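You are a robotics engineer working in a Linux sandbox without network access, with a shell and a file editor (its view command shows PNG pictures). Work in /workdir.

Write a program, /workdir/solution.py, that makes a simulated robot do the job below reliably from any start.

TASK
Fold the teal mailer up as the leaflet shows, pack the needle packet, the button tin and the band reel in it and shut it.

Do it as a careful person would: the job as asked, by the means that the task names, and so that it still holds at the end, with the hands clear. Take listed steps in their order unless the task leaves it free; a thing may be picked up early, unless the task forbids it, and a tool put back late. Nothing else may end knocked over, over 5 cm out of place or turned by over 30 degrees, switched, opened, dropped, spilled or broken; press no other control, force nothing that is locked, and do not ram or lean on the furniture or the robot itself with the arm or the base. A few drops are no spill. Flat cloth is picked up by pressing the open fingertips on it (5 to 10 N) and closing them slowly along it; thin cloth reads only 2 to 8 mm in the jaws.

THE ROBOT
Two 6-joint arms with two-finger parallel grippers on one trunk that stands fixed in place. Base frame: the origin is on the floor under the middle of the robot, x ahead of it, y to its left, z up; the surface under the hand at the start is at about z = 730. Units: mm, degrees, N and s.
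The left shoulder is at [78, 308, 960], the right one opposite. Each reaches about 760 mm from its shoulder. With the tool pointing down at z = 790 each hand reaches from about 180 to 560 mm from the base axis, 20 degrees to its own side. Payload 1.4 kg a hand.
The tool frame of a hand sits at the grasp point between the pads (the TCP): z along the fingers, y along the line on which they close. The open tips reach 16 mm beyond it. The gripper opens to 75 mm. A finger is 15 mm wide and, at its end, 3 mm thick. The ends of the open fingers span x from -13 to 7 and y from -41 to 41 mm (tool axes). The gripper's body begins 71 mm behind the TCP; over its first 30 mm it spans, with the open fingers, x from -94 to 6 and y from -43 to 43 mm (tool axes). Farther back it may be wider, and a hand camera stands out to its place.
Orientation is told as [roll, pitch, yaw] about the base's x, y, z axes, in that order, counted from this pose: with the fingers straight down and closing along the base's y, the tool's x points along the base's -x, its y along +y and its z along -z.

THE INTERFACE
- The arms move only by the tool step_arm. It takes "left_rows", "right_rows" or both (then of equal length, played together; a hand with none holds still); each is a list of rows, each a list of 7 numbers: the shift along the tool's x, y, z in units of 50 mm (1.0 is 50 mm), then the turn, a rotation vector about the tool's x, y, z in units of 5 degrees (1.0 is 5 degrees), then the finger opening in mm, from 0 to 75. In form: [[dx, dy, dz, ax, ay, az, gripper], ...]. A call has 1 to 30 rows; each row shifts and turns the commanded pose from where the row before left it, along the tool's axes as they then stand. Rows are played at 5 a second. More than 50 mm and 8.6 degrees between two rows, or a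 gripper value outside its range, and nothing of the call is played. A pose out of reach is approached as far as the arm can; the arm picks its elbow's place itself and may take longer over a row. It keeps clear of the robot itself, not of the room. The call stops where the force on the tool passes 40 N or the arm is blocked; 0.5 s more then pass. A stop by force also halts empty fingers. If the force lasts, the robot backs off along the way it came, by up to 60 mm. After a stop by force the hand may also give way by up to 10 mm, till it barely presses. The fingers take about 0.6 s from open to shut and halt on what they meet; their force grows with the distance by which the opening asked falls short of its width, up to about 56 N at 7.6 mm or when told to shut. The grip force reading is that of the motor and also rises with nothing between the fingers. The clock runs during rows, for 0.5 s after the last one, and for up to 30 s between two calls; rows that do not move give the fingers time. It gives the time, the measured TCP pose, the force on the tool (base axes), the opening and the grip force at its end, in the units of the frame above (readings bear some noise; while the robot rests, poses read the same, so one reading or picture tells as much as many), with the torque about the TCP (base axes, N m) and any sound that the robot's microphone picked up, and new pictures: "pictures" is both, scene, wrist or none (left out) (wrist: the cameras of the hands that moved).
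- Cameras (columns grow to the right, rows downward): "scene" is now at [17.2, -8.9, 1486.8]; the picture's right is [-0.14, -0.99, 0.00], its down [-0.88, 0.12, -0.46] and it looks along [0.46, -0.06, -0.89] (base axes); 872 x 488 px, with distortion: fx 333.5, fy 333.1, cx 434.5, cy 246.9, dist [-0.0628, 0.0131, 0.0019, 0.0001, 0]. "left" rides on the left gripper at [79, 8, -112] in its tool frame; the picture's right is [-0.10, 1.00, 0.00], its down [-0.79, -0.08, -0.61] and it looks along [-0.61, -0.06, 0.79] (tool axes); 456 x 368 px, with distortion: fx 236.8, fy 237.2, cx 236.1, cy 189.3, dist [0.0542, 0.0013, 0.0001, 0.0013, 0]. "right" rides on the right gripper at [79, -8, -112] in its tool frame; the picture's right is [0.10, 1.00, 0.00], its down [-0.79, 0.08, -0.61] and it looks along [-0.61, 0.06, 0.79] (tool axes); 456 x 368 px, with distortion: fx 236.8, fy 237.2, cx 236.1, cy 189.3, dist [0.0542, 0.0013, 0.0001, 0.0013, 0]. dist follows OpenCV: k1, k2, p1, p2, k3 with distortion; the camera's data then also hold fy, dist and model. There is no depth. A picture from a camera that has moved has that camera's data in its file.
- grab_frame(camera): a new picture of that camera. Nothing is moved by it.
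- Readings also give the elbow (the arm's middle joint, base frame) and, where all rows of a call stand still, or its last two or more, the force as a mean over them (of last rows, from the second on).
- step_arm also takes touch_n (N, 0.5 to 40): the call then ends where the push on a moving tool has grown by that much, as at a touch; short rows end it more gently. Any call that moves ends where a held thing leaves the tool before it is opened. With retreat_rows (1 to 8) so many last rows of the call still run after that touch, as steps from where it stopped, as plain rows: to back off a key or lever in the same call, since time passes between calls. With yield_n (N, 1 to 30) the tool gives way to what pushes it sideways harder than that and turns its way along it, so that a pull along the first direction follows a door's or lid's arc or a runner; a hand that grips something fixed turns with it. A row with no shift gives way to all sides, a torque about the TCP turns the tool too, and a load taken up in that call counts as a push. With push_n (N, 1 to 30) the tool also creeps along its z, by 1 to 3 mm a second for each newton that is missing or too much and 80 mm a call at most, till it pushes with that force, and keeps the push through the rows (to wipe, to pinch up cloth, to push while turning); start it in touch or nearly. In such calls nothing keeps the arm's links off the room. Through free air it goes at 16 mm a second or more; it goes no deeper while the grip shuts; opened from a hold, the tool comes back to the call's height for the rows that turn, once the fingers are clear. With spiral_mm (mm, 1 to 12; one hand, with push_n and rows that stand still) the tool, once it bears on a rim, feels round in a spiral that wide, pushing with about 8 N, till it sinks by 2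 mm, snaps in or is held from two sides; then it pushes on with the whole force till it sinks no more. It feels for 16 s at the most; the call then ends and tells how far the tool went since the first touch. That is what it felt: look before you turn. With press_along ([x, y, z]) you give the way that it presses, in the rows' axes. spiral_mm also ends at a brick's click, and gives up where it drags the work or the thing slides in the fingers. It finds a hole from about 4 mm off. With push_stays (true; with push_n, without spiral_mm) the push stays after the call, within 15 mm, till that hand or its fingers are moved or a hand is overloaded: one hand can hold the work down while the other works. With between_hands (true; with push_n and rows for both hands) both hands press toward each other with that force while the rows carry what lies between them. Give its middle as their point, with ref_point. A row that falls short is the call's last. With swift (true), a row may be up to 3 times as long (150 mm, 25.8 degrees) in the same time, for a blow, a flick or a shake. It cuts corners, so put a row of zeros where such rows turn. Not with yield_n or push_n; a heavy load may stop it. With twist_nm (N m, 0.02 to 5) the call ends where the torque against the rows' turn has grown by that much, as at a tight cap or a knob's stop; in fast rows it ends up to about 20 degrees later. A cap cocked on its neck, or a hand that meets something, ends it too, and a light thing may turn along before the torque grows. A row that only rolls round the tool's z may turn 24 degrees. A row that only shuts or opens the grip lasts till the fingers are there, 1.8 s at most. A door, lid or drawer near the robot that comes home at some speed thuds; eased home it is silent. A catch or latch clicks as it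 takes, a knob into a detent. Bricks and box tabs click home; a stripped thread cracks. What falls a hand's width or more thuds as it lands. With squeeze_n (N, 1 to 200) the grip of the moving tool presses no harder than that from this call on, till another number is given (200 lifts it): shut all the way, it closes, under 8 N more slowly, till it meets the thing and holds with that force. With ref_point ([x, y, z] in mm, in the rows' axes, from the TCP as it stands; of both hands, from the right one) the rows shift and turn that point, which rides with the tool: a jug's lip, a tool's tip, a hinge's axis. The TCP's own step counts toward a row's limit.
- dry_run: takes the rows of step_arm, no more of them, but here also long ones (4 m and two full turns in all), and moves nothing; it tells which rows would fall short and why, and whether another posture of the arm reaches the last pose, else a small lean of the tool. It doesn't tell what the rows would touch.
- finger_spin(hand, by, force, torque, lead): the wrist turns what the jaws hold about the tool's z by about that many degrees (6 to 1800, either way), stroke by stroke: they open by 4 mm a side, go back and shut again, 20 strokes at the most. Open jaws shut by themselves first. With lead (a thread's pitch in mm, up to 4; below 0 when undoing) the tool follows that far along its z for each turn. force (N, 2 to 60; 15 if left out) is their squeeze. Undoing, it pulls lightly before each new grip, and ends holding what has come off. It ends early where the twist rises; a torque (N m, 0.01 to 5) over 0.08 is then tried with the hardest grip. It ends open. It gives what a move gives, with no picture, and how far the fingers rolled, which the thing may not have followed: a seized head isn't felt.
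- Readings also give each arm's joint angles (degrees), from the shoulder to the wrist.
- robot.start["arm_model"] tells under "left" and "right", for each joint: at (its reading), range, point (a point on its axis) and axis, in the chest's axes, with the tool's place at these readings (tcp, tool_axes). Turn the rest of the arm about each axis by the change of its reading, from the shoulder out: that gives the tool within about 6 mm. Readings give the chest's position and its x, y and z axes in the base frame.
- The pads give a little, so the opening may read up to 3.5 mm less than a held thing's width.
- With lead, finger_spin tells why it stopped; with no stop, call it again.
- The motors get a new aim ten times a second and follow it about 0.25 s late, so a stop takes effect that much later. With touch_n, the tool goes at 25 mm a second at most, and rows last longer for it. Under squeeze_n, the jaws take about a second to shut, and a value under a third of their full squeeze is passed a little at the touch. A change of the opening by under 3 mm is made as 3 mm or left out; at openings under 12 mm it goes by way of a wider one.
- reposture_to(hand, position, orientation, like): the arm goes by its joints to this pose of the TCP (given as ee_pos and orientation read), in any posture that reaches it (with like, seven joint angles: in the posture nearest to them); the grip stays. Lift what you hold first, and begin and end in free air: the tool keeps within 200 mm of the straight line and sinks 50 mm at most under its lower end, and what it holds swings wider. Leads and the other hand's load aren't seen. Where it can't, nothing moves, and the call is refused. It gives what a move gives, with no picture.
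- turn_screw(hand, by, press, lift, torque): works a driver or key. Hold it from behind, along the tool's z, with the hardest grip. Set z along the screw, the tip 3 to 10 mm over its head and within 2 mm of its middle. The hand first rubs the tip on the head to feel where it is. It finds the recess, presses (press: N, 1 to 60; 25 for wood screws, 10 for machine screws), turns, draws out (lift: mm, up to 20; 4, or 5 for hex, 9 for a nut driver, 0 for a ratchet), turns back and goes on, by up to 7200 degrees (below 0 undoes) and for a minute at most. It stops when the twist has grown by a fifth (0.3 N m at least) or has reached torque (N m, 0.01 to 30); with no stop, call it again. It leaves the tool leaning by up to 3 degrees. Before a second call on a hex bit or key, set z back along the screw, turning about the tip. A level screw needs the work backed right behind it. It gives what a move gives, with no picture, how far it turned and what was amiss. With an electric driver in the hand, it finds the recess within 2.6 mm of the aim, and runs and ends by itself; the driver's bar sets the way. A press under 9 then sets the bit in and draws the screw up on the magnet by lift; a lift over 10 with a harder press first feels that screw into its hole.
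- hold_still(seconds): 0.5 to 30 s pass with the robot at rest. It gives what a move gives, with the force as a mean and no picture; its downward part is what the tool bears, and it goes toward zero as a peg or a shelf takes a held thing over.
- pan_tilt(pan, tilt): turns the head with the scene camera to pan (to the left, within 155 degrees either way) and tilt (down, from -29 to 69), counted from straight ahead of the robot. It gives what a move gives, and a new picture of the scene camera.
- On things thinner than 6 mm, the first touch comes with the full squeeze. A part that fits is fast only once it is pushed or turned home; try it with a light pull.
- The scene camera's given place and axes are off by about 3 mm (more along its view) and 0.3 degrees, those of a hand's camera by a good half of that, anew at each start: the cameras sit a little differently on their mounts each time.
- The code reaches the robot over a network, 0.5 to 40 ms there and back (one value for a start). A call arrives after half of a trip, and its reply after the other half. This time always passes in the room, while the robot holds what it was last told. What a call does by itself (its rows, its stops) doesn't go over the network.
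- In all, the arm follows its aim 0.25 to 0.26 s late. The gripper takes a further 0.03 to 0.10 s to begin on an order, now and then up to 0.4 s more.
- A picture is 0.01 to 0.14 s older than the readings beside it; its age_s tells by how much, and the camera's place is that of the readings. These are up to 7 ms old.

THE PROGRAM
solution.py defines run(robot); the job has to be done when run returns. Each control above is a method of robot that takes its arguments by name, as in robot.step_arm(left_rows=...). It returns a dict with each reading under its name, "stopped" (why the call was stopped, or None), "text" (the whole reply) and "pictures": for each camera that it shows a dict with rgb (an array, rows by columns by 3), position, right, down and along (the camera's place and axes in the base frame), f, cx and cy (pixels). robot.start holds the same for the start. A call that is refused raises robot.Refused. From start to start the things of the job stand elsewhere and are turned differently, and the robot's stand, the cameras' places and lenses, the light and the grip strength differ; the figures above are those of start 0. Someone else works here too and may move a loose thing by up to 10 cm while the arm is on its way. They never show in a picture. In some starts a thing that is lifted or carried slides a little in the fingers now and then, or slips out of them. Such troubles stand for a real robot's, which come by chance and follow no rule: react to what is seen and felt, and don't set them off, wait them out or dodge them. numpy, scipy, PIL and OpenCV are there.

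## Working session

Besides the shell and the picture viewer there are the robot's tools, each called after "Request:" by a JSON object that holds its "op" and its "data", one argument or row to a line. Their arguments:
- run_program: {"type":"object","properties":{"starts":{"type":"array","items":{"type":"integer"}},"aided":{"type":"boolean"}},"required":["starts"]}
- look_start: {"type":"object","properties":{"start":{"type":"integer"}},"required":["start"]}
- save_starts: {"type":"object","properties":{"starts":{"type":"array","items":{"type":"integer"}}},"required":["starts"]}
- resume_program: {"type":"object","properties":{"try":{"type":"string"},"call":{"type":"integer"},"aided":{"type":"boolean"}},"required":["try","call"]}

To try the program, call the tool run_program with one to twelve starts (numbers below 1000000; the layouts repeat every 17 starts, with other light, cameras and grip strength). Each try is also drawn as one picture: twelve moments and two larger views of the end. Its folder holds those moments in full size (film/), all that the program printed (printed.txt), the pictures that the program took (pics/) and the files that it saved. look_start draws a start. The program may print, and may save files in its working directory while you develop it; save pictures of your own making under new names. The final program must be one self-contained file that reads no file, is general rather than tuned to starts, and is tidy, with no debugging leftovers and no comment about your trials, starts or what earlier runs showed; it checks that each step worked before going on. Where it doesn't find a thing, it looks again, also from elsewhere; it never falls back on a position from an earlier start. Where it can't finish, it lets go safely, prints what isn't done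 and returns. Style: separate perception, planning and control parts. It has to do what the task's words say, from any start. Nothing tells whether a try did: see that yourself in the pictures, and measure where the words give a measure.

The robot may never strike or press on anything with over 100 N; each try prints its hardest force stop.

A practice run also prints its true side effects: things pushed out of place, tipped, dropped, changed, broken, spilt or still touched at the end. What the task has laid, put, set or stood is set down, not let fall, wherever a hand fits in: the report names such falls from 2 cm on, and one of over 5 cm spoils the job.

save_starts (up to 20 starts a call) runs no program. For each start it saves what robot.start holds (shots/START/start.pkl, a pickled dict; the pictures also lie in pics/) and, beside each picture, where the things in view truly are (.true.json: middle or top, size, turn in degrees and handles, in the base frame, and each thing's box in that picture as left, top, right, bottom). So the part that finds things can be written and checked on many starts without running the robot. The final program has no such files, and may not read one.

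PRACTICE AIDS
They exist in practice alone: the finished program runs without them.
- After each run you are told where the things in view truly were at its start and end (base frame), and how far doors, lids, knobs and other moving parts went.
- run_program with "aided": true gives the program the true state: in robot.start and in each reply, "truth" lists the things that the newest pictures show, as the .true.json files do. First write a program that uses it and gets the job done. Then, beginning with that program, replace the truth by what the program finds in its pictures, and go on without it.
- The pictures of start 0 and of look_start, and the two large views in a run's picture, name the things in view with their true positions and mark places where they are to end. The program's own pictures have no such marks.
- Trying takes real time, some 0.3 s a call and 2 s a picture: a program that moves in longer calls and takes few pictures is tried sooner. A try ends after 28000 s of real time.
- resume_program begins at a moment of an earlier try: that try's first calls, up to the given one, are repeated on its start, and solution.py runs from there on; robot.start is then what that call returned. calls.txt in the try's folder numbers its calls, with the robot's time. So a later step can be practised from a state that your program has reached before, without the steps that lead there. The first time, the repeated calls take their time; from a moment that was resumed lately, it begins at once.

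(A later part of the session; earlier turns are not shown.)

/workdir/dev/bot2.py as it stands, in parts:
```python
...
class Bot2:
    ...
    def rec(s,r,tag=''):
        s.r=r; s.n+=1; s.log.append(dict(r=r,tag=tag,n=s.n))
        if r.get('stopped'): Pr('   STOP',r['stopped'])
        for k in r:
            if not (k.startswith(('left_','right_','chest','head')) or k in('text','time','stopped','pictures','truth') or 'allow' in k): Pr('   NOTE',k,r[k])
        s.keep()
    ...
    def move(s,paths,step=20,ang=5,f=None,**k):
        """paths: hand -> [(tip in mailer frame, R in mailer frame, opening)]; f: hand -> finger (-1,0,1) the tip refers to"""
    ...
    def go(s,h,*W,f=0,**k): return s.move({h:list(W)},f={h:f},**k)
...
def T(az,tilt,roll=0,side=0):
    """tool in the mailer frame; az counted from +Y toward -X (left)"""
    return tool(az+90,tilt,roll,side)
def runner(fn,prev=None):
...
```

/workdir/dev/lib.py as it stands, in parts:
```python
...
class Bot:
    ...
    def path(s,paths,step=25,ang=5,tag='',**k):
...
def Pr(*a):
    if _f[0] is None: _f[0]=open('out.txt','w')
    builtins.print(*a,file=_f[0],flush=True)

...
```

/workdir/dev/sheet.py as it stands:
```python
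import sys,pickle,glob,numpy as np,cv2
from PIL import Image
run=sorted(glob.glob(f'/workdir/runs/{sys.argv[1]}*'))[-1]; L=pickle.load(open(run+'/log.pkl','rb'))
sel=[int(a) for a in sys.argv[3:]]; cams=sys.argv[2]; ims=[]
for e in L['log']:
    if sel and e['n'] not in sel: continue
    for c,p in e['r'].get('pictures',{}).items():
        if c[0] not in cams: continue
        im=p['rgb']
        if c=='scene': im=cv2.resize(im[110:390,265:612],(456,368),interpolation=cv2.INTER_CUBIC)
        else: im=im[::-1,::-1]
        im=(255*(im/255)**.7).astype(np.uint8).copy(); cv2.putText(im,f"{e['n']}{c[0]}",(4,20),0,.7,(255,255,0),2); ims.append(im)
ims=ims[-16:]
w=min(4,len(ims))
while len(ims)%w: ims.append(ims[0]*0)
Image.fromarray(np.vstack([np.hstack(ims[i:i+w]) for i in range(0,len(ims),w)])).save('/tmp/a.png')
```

Request:
{"op": "run_program", "data": {
  "starts": [14],
  "aided": true
}}

```text
start 14: the program ran to its end; ended at 57 s after 22 calls; force stops 0; side effects: parcel is still touched; picture: runs/012_start14/film.png
truly, at the start (base frame, mm): teal mailer middle [373.0, -12.0, 731.0], turned -94.0 degrees; needle packet middle [395.0, -305.0, 738.0], turned -67.0 degrees; teal mailer inside top [377.0, -13.0, 733.0], turned -94.0 degrees; button tin middle [302.0, 300.0, 738.0], turned -44.0 degrees; band reel middle [483.0, -226.0, 738.0], turned -127.0 degrees; teal mailer left front ear middle [298.0, 108.0, 731.0], turned to -0.0 degrees (shut 90.0, open 0.0); teal mailer left outer wall middle [382.0, 112.0, 731.0], turned to -0.0 degrees (shut 90.0, open 0.0); teal mailer front wall middle [288.0, -6.0, 731.0], turned to 0.0 degrees (shut 90.0, open 0.0); teal mailer left wall top middle [385.0, 147.0, 731.0], turned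 to 0.0 degrees (shut 90.0, open 0.0); teal mailer left inner wall middle [388.0, 181.0, 731.0], turned to 0.0 degrees (shut 90.0, open 0.0); teal mailer left back ear middle [465.0, 95.0, 731.0], turned to 0.0 degrees (shut 90.0, open 0.0); teal mailer back wall middle [458.0, -19.0, 731.0], turned to -0.0 degrees (shut 90.0, open 0.0); teal mailer right front ear middle [280.0, -119.0, 731.0], turned to -0.0 degrees (shut 90.0, open 0.0); teal mailer right outer wall middle [363.0, -137.0, 731.0], turned to -0.0 degrees (shut 90.0, open 0.0); teal mailer left lid wing middle [550.0, 79.0, 731.0], turned to 0.0 degrees (shut 90.0, open 0.0); teal mailer lid middle [542.0, -26.0, 731.0], turned to -0.0 degrees (shut 90.0, open 0.0)
truly, at the end (base frame, mm): teal mailer middle [373.0, -13.0, 731.0], turned -94.0 degrees; needle packet middle [395.0, -305.0, 738.0], turned -67.0 degrees; teal mailer inside top [377.0, -13.0, 733.0], turned -94.0 degrees; button tin middle [302.0, 300.0, 738.0], turned -44.0 degrees; band reel middle [483.0, -226.0, 738.0], turned -127.0 degrees; teal mailer right wall top middle [360.0, -172.0, 732.0], turned to -0.0 degrees (shut 90.0, open 0.0); teal mailer right inner wall middle [358.0, -206.0, 732.0], turned to -0.0 degrees (shut 90.0, open 0.0); teal mailer right outer wall middle [363.0, -137.0, 731.0], turned to 0.0 degrees (shut 90.0, open 0.0); teal mailer left outer wall middle [382.0, 112.0, 731.0], turned to 0.0 degrees (shut 90.0, open 0.0); teal mailer front wall middle [288.0, -6.0, 731.0], turned to 0.0 degrees (shut 90.0, open 0.0); teal mailer back wall middle [458.0, -19.0, 731.0], turned to 0.0 degrees (shut 90.0, open 0.0); teal mailer left front ear middle [298.0, 107.0, 732.0], turned to 0.0 degrees (shut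 90.0, open 0.0); teal mailer right front ear middle [280.0, -119.0, 732.0], turned to 0.0 degrees (shut 90.0, open 0.0); teal mailer left back ear middle [465.0, 94.0, 731.0], turned to 0.0 degrees (shut 90.0, open 0.0); teal mailer right back ear middle [448.0, -132.0, 732.0], turned to 0.0 degrees (shut 90.0, open 0.0); teal mailer left wall top middle [385.0, 147.0, 732.0], turned to -0.0 degrees (shut 90.0, open 0.0)
truly, parts that move: teal mailer left front ear turns from 90 (shut) to 0 (open) degrees: -0 at the start, -0 to -0 on the way, 0 at the end; teal mailer left outer wall turns from 90 (shut) to 0 (open) degrees: -0 at the start, -0 to -0 on the way, 0 at the end; teal mailer front wall turns from 90 (shut) to 0 (open) degrees: 0 at the start, 0 to 0 on the way, 0 at the end; teal mailer left wall top turns from 90 (shut) to 0 (open) degrees: 0 at the start, 0 to 0 on the way, -0 at the end; teal mailer left inner wall turns from 90 (shut) to 0 (open) degrees: 0 at the start, 0 to 0 on the way, -0 at the end; teal mailer left back ear turns from 90 (shut) to 0 (open) degrees: 0 at the start, 0 to 0 on the way, 0 at the end; teal mailer back wall turns from 90 (shut) to 0 (open) degrees: -0 at the start, -0 to -0 on the way, 0 at the end; teal mailer right front ear turns from 90 (shut) to 0 (open) degrees: -0 at the start, -0 to -0 on the way, 0 at the end
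```

```bash
cd /workdir; cat runs/012*/out.txt; python3 dev/sheet.py 012 r
```

```text
#1 l tip [-31.6  -2.9  57.1] err [-1.6 -2.9 -2.9] F [-0.1 -0.2  0.3] o 0.0
#1 r tip [236.2  -1.4  79.9] err [ 1.2 -1.4 -0.1] F [-1.1  0.5 -2.2] o 0.0
#2 l tip [-32.3  -2.9   4.7] err [-2.3 -2.9 -0.3] F [  1.2   0.7 -10.5] o 0.0
#3 r tip [236.    0.2  40.2] err [-0.   0.2  0.2] F [ 1.  -0.3  2.7] o 0.0
      [0. 0. 1.] 0.0 tilt 0 
#4 r tip [233.6  -0.7   6.4] err [-0.4 -0.7 -1.6] F [ 0.1 -0.6  1.3] o 0.0
#5 r tip [233.6  -1.8   2.6] err [-0.4 -1.8 -1.4] F [-0.2 -0.2  0.7] o 0.0
#6 r tip [233.8  -1.7   2.5] err [-0.2 -1.7  1.5] F [-0.9  0.1 -0.4] o 0.0
#7 r tip [224.6   1.6   2.8] err [2.6 1.7 0.8] F [-1.9  0.3 -1.5] o 0.0
#8 r tip [222.7   1.5   3.2] err [0.7 1.5 1.2] F [-3.2  0.2 -1.2] o 0.0
      [0. 0. 1.] 0.0 tilt 0 
#9 r tip [219.2  -1.3   8.6] err [-2.8 -1.3  0.6] F [-1.3 -0.4  0.5] o 0.0
      [0. 0. 1.] 0.0 tilt 0 
#10 r tip [216.4  -2.5  16.6] err [-4.6 -2.5  0.6] F [-0.2 -0.4  1.9] o 0.0
      [0. 0. 1.] 0.0 tilt 0 
#11 r tip [213.8  -2.8  26.6] err [-5.2 -2.8  0.6] F [ 0.3 -0.3  2.6] o 0.0
      [0. 0. 1.] 0.0 tilt 0 
#12 r tip [203.5  -1.7  39.4] err [-1.5 -1.7 -0.6] F [-0.  -0.1 -0.4] o 0.0
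      [0. 0. 1.] 0.0 tilt 0 
#13 r tip [181.4  -0.5  48. ] err [ 1.4 -0.5  0. ] F [-1.6  0.5 -3. ] o 0.0
      [0. 0. 1.] 0.0 tilt 0 
#14 r tip [150.5  -0.9  49.9] err [ 0.5 -0.9 -0.1] F [-0.5  0.1 -1.3] o 0.0
      [0. 0. 1.] 0.0 tilt 0 
#15 r tip [121.5  -1.2  48.3] err [ 1.5 -1.2 -1.7] F [-1.6  0.5 -2.5] o 0.0
      [0. 0. 1.] 0.0 tilt 0 
#16 r tip [170.3   1.9  50.9] err [0.3 1.9 0.9] F [ 0.5 -0.1  1.3] o 0.0
      [0. 0. 1.] 0.0 tilt 0 
#17 r tip [94.3 -1.4 47.8] err [ 1.3 -1.4 -2.2] F [-0.9  0.1 -2.2] o 0.0
      [0. 0. 1.] 0.0 tilt 0 
#18 r tip [160.5  -0.2  51.3] err [ 0.5 -0.2  1.3] F [0.2 0.1 0.7] o 0.0
      [0. 0. 1.] 0.0 tilt 0 
#19 r tip [70.9  0.  48.8] err [ 0.9  0.  -1.2] F [-1.3  0.2 -2.5] o 0.0
      [0. 0. 1.] 0.0 tilt 0 
#20 r tip [161.1  -2.5  48.4] err [ 1.1 -2.5 -1.6] F [0.6 0.1 1.8] o 0.0
      [0. 0. 1.] 0.0 tilt 0 
      [1.  0.1 1. ] 0.0 tilt 0 
```

View /tmp/a.png

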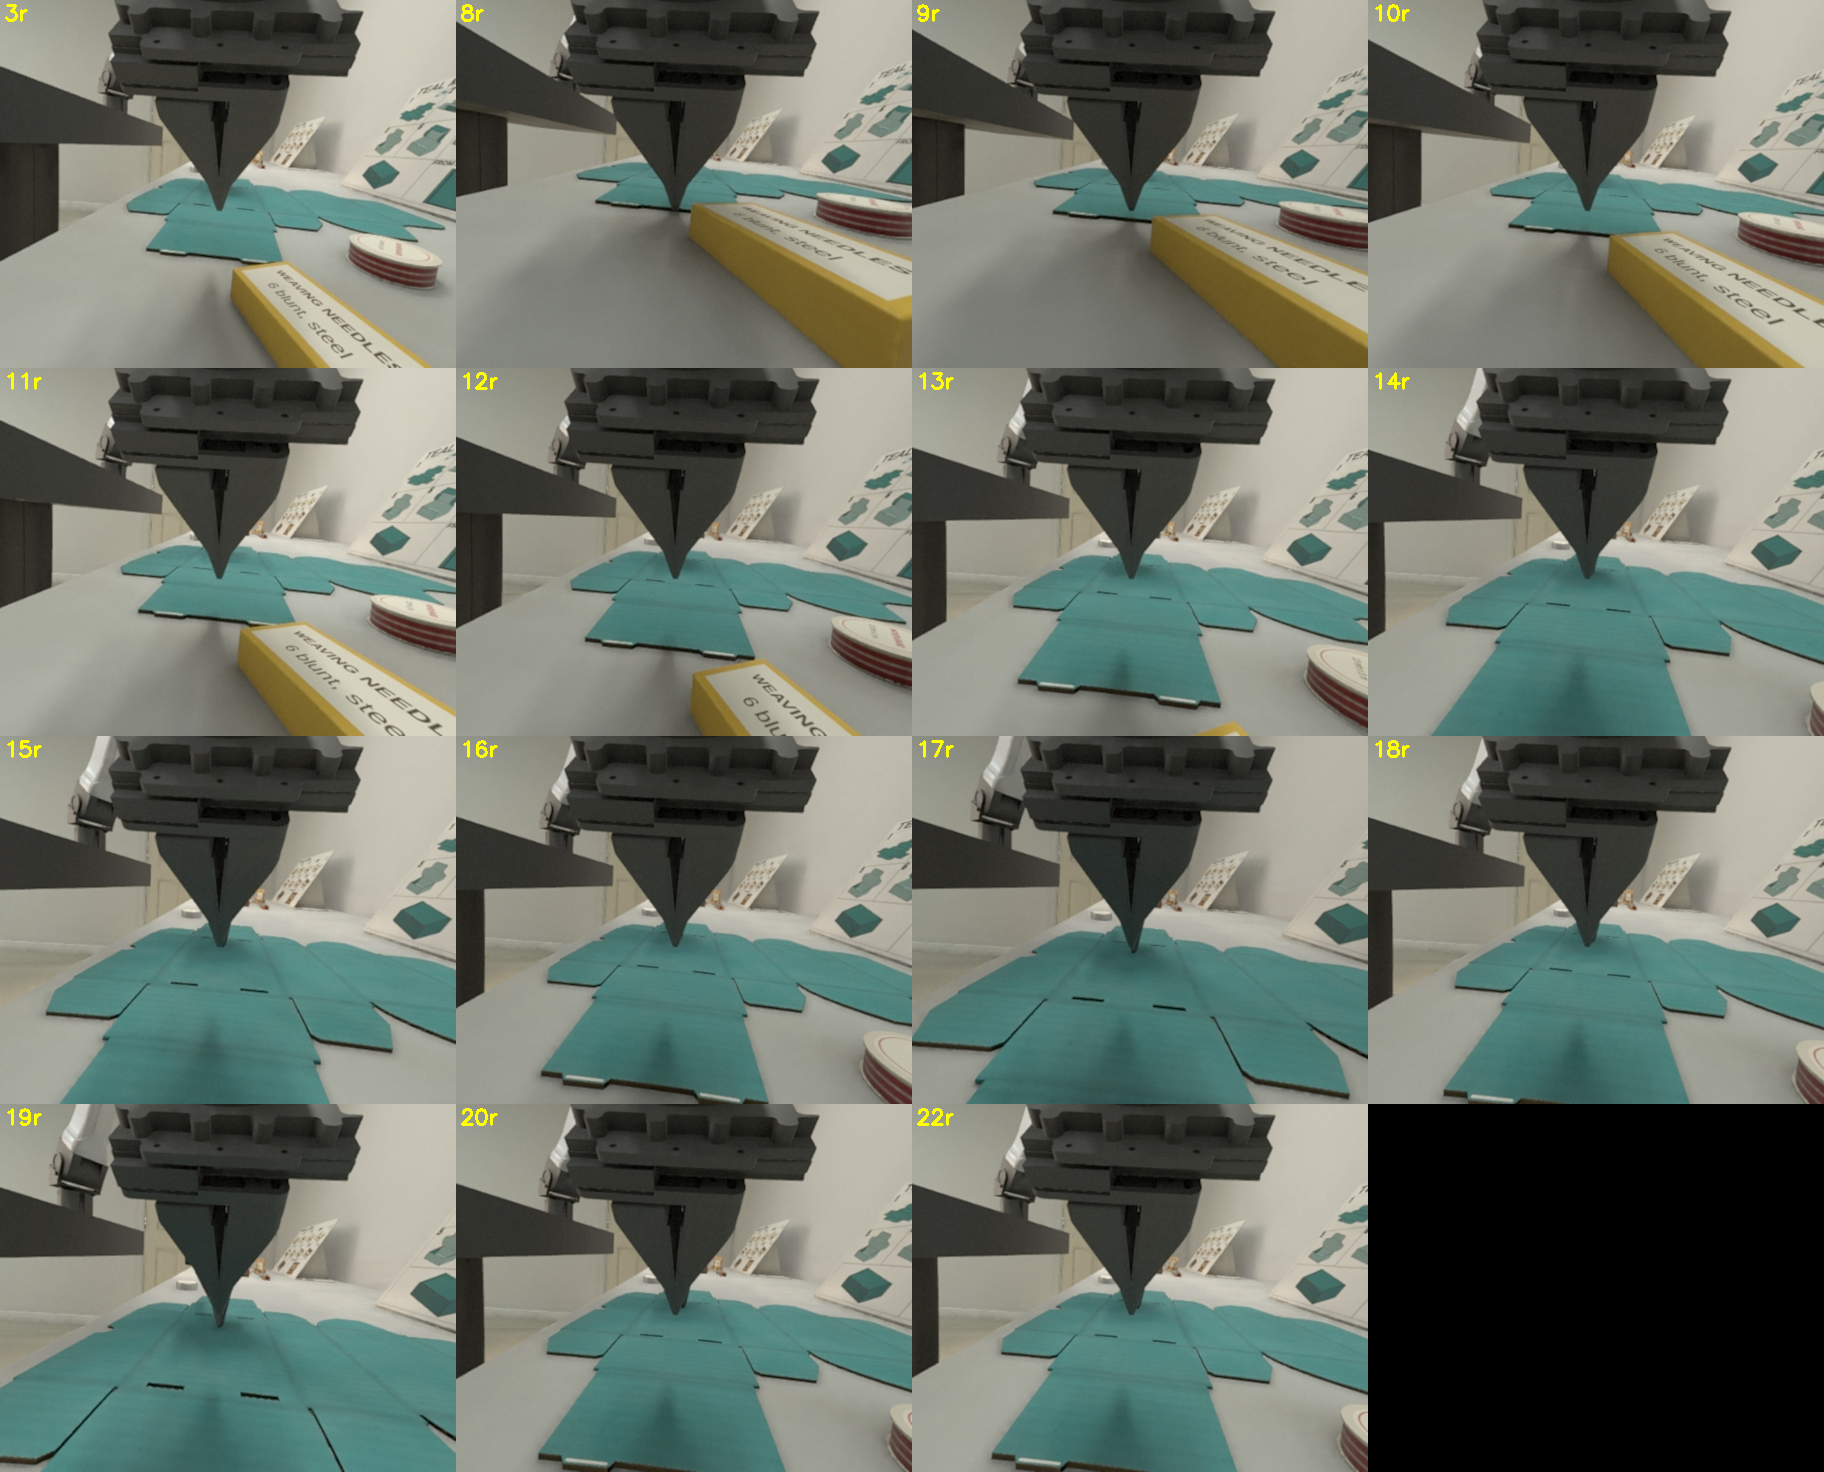

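```bash
cd /workdir; sed -i "s/'pictures','truth')/'pictures','truth','arm_model')/" dev/bot2.py; sed -i 's/ims=ims\[-16:\]/ims=ims[-12:]/' dev/sheet.py; cat > solution.py <<'E'
import sys; sys.path.insert(0,'/workdir/dev')
from bot2 import *
def main(b):
    b.move({'left':[([-30,0,60],T(-70,35),0)],'right':[([280,0,180],T(30,10),0),([235,0,80],T(70,20,-45),0)]},step=35,ang=7)
    b.go('left',([-30,0,15],),([-30,0,5],),(None,None,None,[0,0,-10]),step=10)
    for name,R,g,f,Fd in (('A',T(90,12,-90),0,0,1),('B',T(90,35,-90),0,0,1),('C',T(90,55,-90),0,0,2),('D',T(90,30,-90),75,1,1),('E',T(90,50,-90),75,1,2),('F',T(90,65,-90),75,1,2)):
        Pr(name,R[:,1])
        f=f*int(-np.sign(R[2,1]))
        b.go('right',([235,0,50],R,g),f=f)
        b.go('right',([230,0,8],),([230,0,0],None,None,[0,0,-Fd]),step=8,f=f)
        b.go('right',([222,0,0],None,None,[-1,0,-Fd]),(None,None,None,[-4,0,-Fd]),step=4,f=f)
        b.go('right',(None,None,None,[-4,0,0]),([222,0,12],),step=2,f=f,pic='wrist')
        b.go('right',([240,0,12],None,None,[0,0,0]),([235,0,50],),f=f)
run=runner(main)
E
python3 dev/stub.py 14
```

```text
A [ 1.  -0.  -0.2]
  File "/workdir/dev/bot2.py", line 84, in go
    def go(s,h,*W,f=0,**k): return s.move({h:list(W)},f={h:f},**k)
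  File "/workdir/dev/bot2.py", line 50, in move
    q=s.inv(h,pi,Ri,q); Q[h].append((q,gi,F0+(F1-F0)*i/n,Ri@s.tipoff(h,ff,gi)))
  File "/workdir/dev/bot2.py", line 25, in inv
    if e>1 or (q<K.rng[:,0]+2).any() or (q>K.rng[:,1]-2).any(): raise ValueError(f'unreachable {h} {p} {q} {e}')
ValueError: unreachable right [ 355.  -251.3  818.2] [   7.2    7.5  137.5   27.3   72.  -116.2] 5.597117778330814e-05

last #2 l tip [-62.4 -38.9 -32.6] err [-32.4 -38.9 -37.6] F [ 0. -0.  0.] o 0.0
```

Request:
{"op": "run_program", "data": {
  "starts": [14],
  "aided": true
}}

```text
start 14: the program ran to its end; ended at 8 s after 2 calls; force stops 0; side effects: parcel is still touched; picture: runs/013_start14/film.png
truly, at the start (base frame, mm): teal mailer middle [373.0, -12.0, 731.0], turned -94.0 degrees; needle packet middle [395.0, -305.0, 738.0], turned -67.0 degrees; teal mailer inside top [377.0, -13.0, 733.0], turned -94.0 degrees; button tin middle [302.0, 300.0, 738.0], turned -44.0 degrees; band reel middle [483.0, -226.0, 738.0], turned -127.0 degrees; teal mailer left front ear middle [298.0, 108.0, 731.0], turned to -0.0 degrees (shut 90.0, open 0.0); teal mailer left outer wall middle [382.0, 112.0, 731.0], turned to -0.0 degrees (shut 90.0, open 0.0); teal mailer front wall middle [288.0, -6.0, 731.0], turned to 0.0 degrees (shut 90.0, open 0.0); teal mailer left wall top middle [385.0, 147.0, 731.0], turned to 0.0 degrees (shut 90.0, open 0.0); teal mailer left inner wall middle [388.0, 181.0, 731.0], turned to 0.0 degrees (shut 90.0, open 0.0); teal mailer left back ear middle [465.0, 95.0, 731.0], turned to 0.0 degrees (shut 90.0, open 0.0); teal mailer back wall middle [458.0, -19.0, 731.0], turned to -0.0 degrees (shut 90.0, open 0.0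); teal mailer right front ear middle [280.0, -119.0, 731.0], turned to -0.0 degrees (shut 90.0, open 0.0); teal mailer right outer wall middle [363.0, -137.0, 731.0], turned to -0.0 degrees (shut 90.0, open 0.0); teal mailer left lid wing middle [550.0, 79.0, 731.0], turned to 0.0 degrees (shut 90.0, open 0.0); teal mailer lid middle [542.0, -26.0, 731.0], turned to -0.0 degrees (shut 90.0, open 0.0)
truly, at the end (base frame, mm): teal mailer middle [373.0, -12.0, 731.0], turned -94.0 degrees; needle packet middle [395.0, -305.0, 738.0], turned -67.0 degrees; teal mailer inside top [377.0, -13.0, 733.0], turned -94.0 degrees; button tin middle [302.0, 300.0, 738.0], turned -44.0 degrees; band reel middle [483.0, -226.0, 738.0], turned -127.0 degrees; teal mailer left outer wall middle [382.0, 112.0, 731.0], turned to 0.0 degrees (shut 90.0, open 0.0); teal mailer front wall middle [288.0, -6.0, 731.0], turned to 0.0 degrees (shut 90.0, open 0.0); teal mailer back wall middle [458.0, -19.0, 731.0], turned to 0.0 degrees (shut 90.0, open 0.0); teal mailer right inner wall middle [357.0, -206.0, 732.0], turned to -0.0 degrees (shut 90.0, open 0.0); teal mailer left front ear middle [298.0, 108.0, 731.0], turned to 0.0 degrees (shut 90.0, open 0.0); teal mailer left back ear middle [465.0, 95.0, 731.0], turned to 0.0 degrees (shut 90.0, open 0.0); teal mailer left wall top middle [385.0, 147.0, 731.0], turned to -0.0 degrees (shut 90.0, open 0.0); teal mailer right wall top middle [360.0, -172.0, 731.0], turned to -0.0 degrees (shut 90.0, open 0.0); teal mailer right outer wall middle [363.0, -137.0, 731.0], turned to 0.0 degrees (shut 90.0, open 0.0); teal mailer left inner wall middle [388.0, 181.0, 732.0], turned to -0.0 degrees (shut 90.0, open 0.0); teal mailer right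 front ear middle [280.0, -119.0, 732.0], turned to 0.0 degrees (shut 90.0, open 0.0)
truly, parts that move: teal mailer left front ear turns from 90 (shut) to 0 (open) degrees: -0 at the start, -0 to -0 on the way, 0 at the end; teal mailer left outer wall turns from 90 (shut) to 0 (open) degrees: -0 at the start, -0 to -0 on the way, 0 at the end; teal mailer front wall turns from 90 (shut) to 0 (open) degrees: 0 at the start, 0 to 0 on the way, 0 at the end; teal mailer left wall top turns from 90 (shut) to 0 (open) degrees: 0 at the start, 0 to 0 on the way, -0 at the end; teal mailer left inner wall turns from 90 (shut) to 0 (open) degrees: 0 at the start, 0 to 0 on the way, -0 at the end; teal mailer left back ear turns from 90 (shut) to 0 (open) degrees: 0 at the start, 0 to 0 on the way, 0 at the end; teal mailer back wall turns from 90 (shut) to 0 (open) degrees: -0 at the start, -0 to -0 on the way, 0 at the end; teal mailer right front ear turns from 90 (shut) to 0 (open) degrees: -0 at the start, -0 to -0 on the way, 0 at the end
```

```bash
cd /workdir; cat runs/013*/out.txt; python3 dev/sheet.py 013 r
```

```text
#1 l tip [-31.9  -2.   57.9] err [-1.9 -2.  -2.1] F [ 0.3 -0.  -0.4] o 0.0
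#1 r tip [236.3  -0.8  79.2] err [ 1.3 -0.8 -0.8] F [-1.1  1.2 -4.6] o 0.0
#2 l tip [-33.2  -3.2   4.4] err [-3.2 -3.2 -0.6] F [  1.3   0.6 -12.3] o 0.0
A [ 1.  -0.  -0.2]
  File "/workdir/dev/bot2.py", line 84, in go
    def go(s,h,*W,f=0,**k): return s.move({h:list(W)},f={h:f},**k)
                                   ~~~~~~^^^^^^^^^^^^^^^^^^^^^^^^^
  File "/workdir/dev/bot2.py", line 50, in move
    q=s.inv(h,pi,Ri,q); Q[h].append((q,gi,F0+(F1-F0)*i/n,Ri@s.tipoff(h,ff,gi)))
  File "/workdir/dev/bot2.py", line 25, in inv
    if e>1 or (q<K.rng[:,0]+2).any() or (q>K.rng[:,1]-2).any(): raise ValueError(f'unreachable {h} {p} {q} {e}')
                                                                ^^^^^^^^^^^^^^^^^^^^^^^^^^^^^^^^^^^^^^^^^^^^^^^^
ValueError: unreachable right [ 355.  -251.3  818.2] [   7.2    7.5  137.5   27.3   72.  -116.2] 5.597117778330814e-05
Traceback (most recent call last):
  File "/workdir/dev/sheet.py", line 15, in <module>
    while len(ims)%w: ims.append(ims[0]*0)
          ~~~~~~~~^~
ZeroDivisionError: integer modulo by zero
```

View /tmp/a.png

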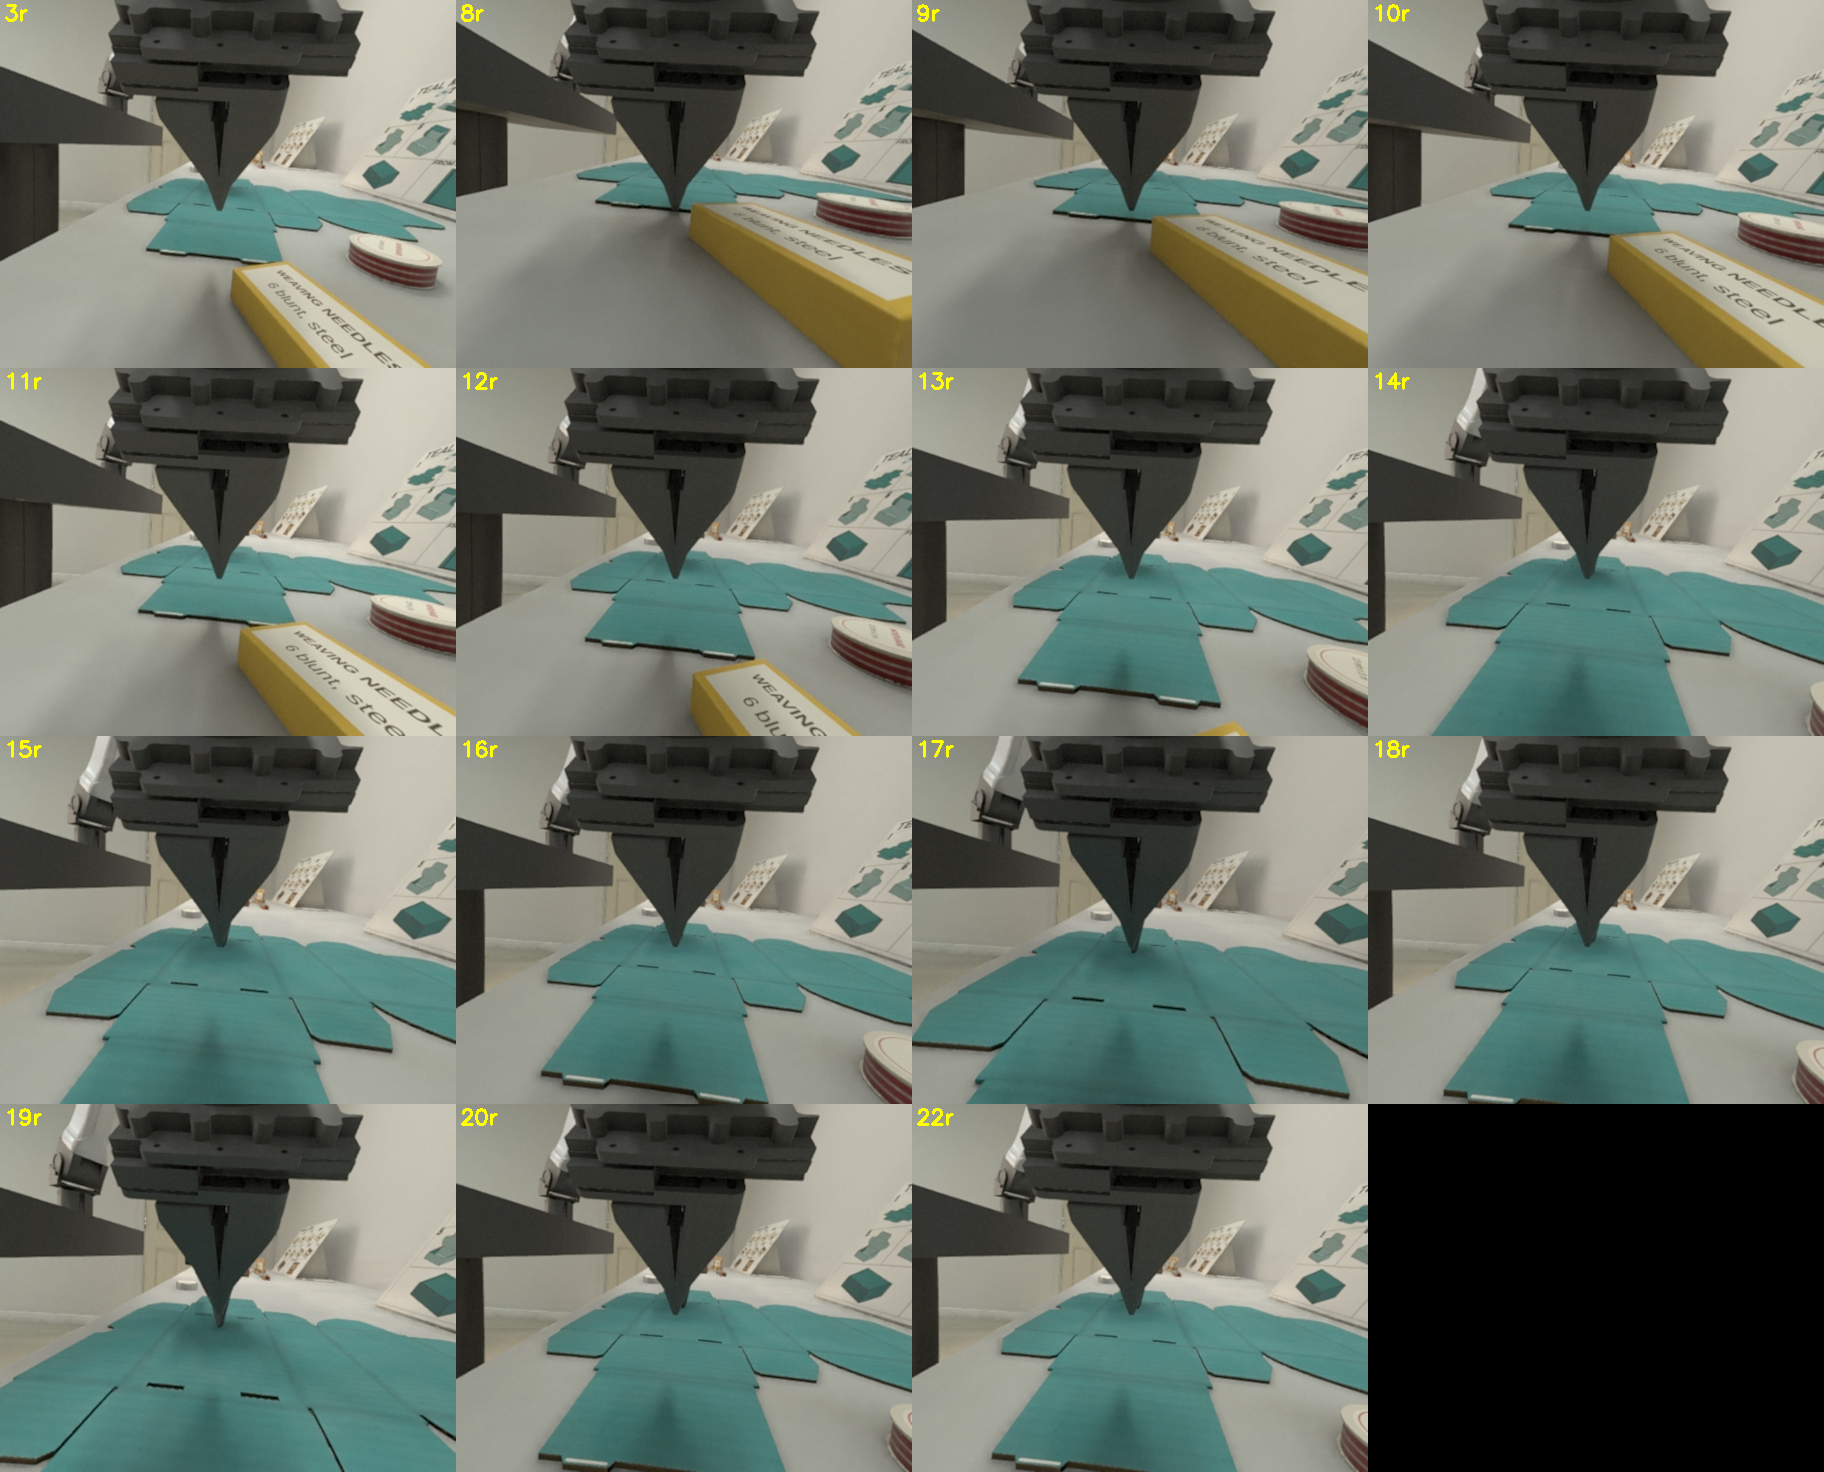

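```bash
cd /workdir; ls; ls dev runs; cat solution.py; cat dev/lib.py
```

```text
dev
pics
runs
shots
solution.py
start0
dev:
__pycache__
bot2.py
cam.py
coll.py
fit0.py
fit1.py
lib.py
outl.py
sheet.py
stub.py

runs:
002_start14
003_start0
004_start14
004_start31
005_start14
006_start14
007_start14
008_start14
009_start14
010_start14
011_start14
012_start14
013_start14
import sys; sys.path.insert(0,'/workdir/dev')
from bot2 import *
def main(b):
    b.move({'left':[([-30,0,60],T(-70,35),0)],'right':[([280,0,180],T(30,10),0),([235,0,80],T(70,20,-45),0)]},step=35,ang=7)
    b.go('left',([-30,0,15],),([-30,0,5],),(None,None,None,[0,0,-10]),step=10)
    for name,R,g,f,Fd in (('A',T(90,12,-90),0,0,1),('B',T(90,35,-90),0,0,1),('C',T(90,55,-90),0,0,2),('D',T(90,30,-90),75,1,1),('E',T(90,50,-90),75,1,2),('F',T(90,65,-90),75,1,2)):
        Pr(name,R[:,1])
        f=f*int(-np.sign(R[2,1]))
        b.go('right',([235,0,50],R,g),f=f)
        b.go('right',([230,0,8],),([230,0,0],None,None,[0,0,-Fd]),step=8,f=f)
        b.go('right',([222,0,0],None,None,[-1,0,-Fd]),(None,None,None,[-4,0,-Fd]),step=4,f=f)
        b.go('right',(None,None,None,[-4,0,0]),([222,0,12],),step=2,f=f,pic='wrist')
        b.go('right',([240,0,12],None,None,[0,0,0]),([235,0,50],),f=f)
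run=runner(main)
import numpy as np, pickle, cv2, time
from scipy.spatial.transform import Rotation as Rot
np.set_printoptions(precision=1,suppress=True,linewidth=200)
R0=np.diag([-1.,1,-1])
def Rof(o): return Rot.from_euler('xyz',o,degrees=True).as_matrix()@R0
def rpy(R): return Rot.from_matrix(R@R0).as_euler('xyz',degrees=True)
def rv2R(v): return Rot.from_rotvec(np.asarray(v,float),degrees=True).as_matrix()
def R2rv(R): return Rot.from_matrix(R).as_rotvec(degrees=True)
def Rz(a): return rv2R([0,0,a])
def unit(v): v=np.asarray(v,float); return v/np.linalg.norm(v)
def frame(z,x):
    z=unit(z); x=np.asarray(x,float); x=unit(x-z*(x@z)); return np.stack([x,np.cross(z,x),z],1)
J=[0,1,3,4,5,6]
class Kin:
    def __init__(s,start,h):
        m=start['arm_model'][h]; c=np.array([0,0,960.])
        s.at=np.array(m['at'])[J]; s.rng=np.array(m['range'])[J]; s.pt=np.array(m['point'])[J]+c
        s.ax=np.array([unit(a) for a in np.array(m['axis'])[J]])
        s.tcp=np.array(m['tcp'])+c; s.R=Rot.from_matrix(np.array(m['tool_axes']).T).as_matrix()
    def chain(s,q):
        R=np.eye(3);t=np.zeros(3);P=[];A=[]
        for i in range(6):
            P.append(R@s.pt[i]+t);A.append(R@s.ax[i])
            Q=cv2.Rodrigues(s.ax[i]*np.radians(q[i]-s.at[i]))[0]
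            t=t+R@(s.pt[i]-Q@s.pt[i]); R=R@Q
        return R@s.tcp+t,R@s.R,np.array(P),np.array(A)
    def fk(s,q): return s.chain(q)[:2]
    def jac(s,q):
        p,R,P,A=s.chain(q); return np.vstack([np.cross(A,p-P).T*np.pi/180,A.T])
    def ik(s,p,R,q0=None,clip=True):
        q=np.array(s.at if q0 is None else q0,float)
        for it in range(60):
            p1,R1,P,A=s.chain(q); Jm=np.vstack([np.cross(A,p1-P).T*np.pi/180,A.T*3])
            e=np.r_[p-p1,3*R2rv(R@R1.T)]
            if np.abs(e).max()<0.02: break
            d=np.linalg.solve(Jm.T@Jm+1e-3*np.eye(6),Jm.T@e); d*=min(1,20/np.abs(d).max()); q+=d
            if clip: q=np.clip(q,s.rng[:,0],s.rng[:,1])
        return q,np.linalg.norm(e)
def rows_between(p,R,q,S,g,n):
    rv=R2rv(R.T@S)
    return [[*((R@rv2R(rv*i/n)).T@(q-p)/n/50),*(rv/n/5),g] for i in range(n)]
class Bot:
    def __init__(s,robot,cmd=None):
        s.rb=robot; s.r=robot.start; s.log=[]
        s.cmd=cmd or {h:s.pose(h) for h in ('left','right')}
        s.g={h:float(np.clip(s.r[h+'_opening'],0,75)) for h in ('left','right')}
        s.n=0
    def pose(s,h): return np.array(s.r[h+'_ee_pos']),Rof(s.r[h+'_orientation'])
    def q(s,h): return np.array(s.r[h+'_joint angles'])[J]
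    def rec(s,r,tag=''):
        s.r=r; s.n+=1; s.log.append(dict(r=r,cmd=dict(s.cmd),tag=tag))
        if r.get('stopped'): Pr('   STOP',r['stopped'])
        for k in r:
            if 'sound' in k or 'heard' in k or 'short' in k: Pr('   NOTE',k,r[k])
    def path(s,paths,step=25,ang=5,tag='',**k):
        rows={}
        for h,W in paths.items():
            p,R=s.cmd[h]; rows[h]=[]
            for w in W:
                q,S=np.array(w[0],float),w[1]; g=w[2] if len(w)>2 and w[2] is not None else s.g[h]
                n=int(max(1,np.ceil(np.linalg.norm(q-p)/step-1e-6),np.ceil(np.linalg.norm(R2rv(R.T@S))/ang-1e-6)))
                rows[h]+=rows_between(p,R,q,S,g,n); p,R=q,S; s.g[h]=g
            s.cmd[h]=(p,R)
        N=max(map(len,rows.values()))
        for h in rows: rows[h]+=[[0]*6+[s.g[h]]]*(N-len(rows[h]))
        pic=k.pop('pictures',None)
        for i in range(0,N,30):
            kk=dict(k)
            if pic and i+30>=N: kk['pictures']=pic
            r=s.rb.step_arm(**{h+'_rows':[[float(x) for x in w] for w in rows[h][i:i+30]] for h in rows},**kk); s.rec(r,tag)
            if r['stopped']:
                for h in rows: s.cmd[h]=s.pose(h)
                break
        return r
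    def go(s,h,p,R=None,g=None,**k):
        return s.path({h:[(p,s.cmd[h][1] if R is None else R,g)]},**k)
    def show(s,h,tag=''):
        p,R=s.pose(h); c,C=s.cmd[h]
        Pr(f'#{s.n} {s.r["time"]:.1f} {tag} {h} p',p,'p-cmd',p-c,'rot',R2rv(R@C.T),'F',s.r[h+'_wrist_force'],'open',s.r[h+'_opening'],'q',s.q(h))
    def grab(s,cam):
        r=s.rb.grab_frame(camera=cam); s.n+=1; s.log.append(dict(r=r,cmd=dict(s.cmd),tag='grab',state=s.r)); return r
    def save(s,name='log.pkl'): pickle.dump(dict(start=s.rb.start,log=s.log),open(name,'wb'))
def angles(r):
    return {t['name'][12:]:t['now'] for t in r.get('truth',[]) if 'now' in t and 'mailer' in t['name']}
def mailer(r):
    for t in r.get('truth',[]):
        if t['name']=='teal mailer': return t
import builtins
_f=[None]
def Pr(*a):
    if _f[0] is None: _f[0]=open('out.txt','w')
    builtins.print(*a,file=_f[0],flush=True)

def tool(az,tilt,roll=0,side=0):
    """fingers point toward azimuth az, tilt from straight down"""
    return Rz(az)@rv2R([0,-tilt,0])@rv2R([side,0,0])@R0@Rz(roll)
```

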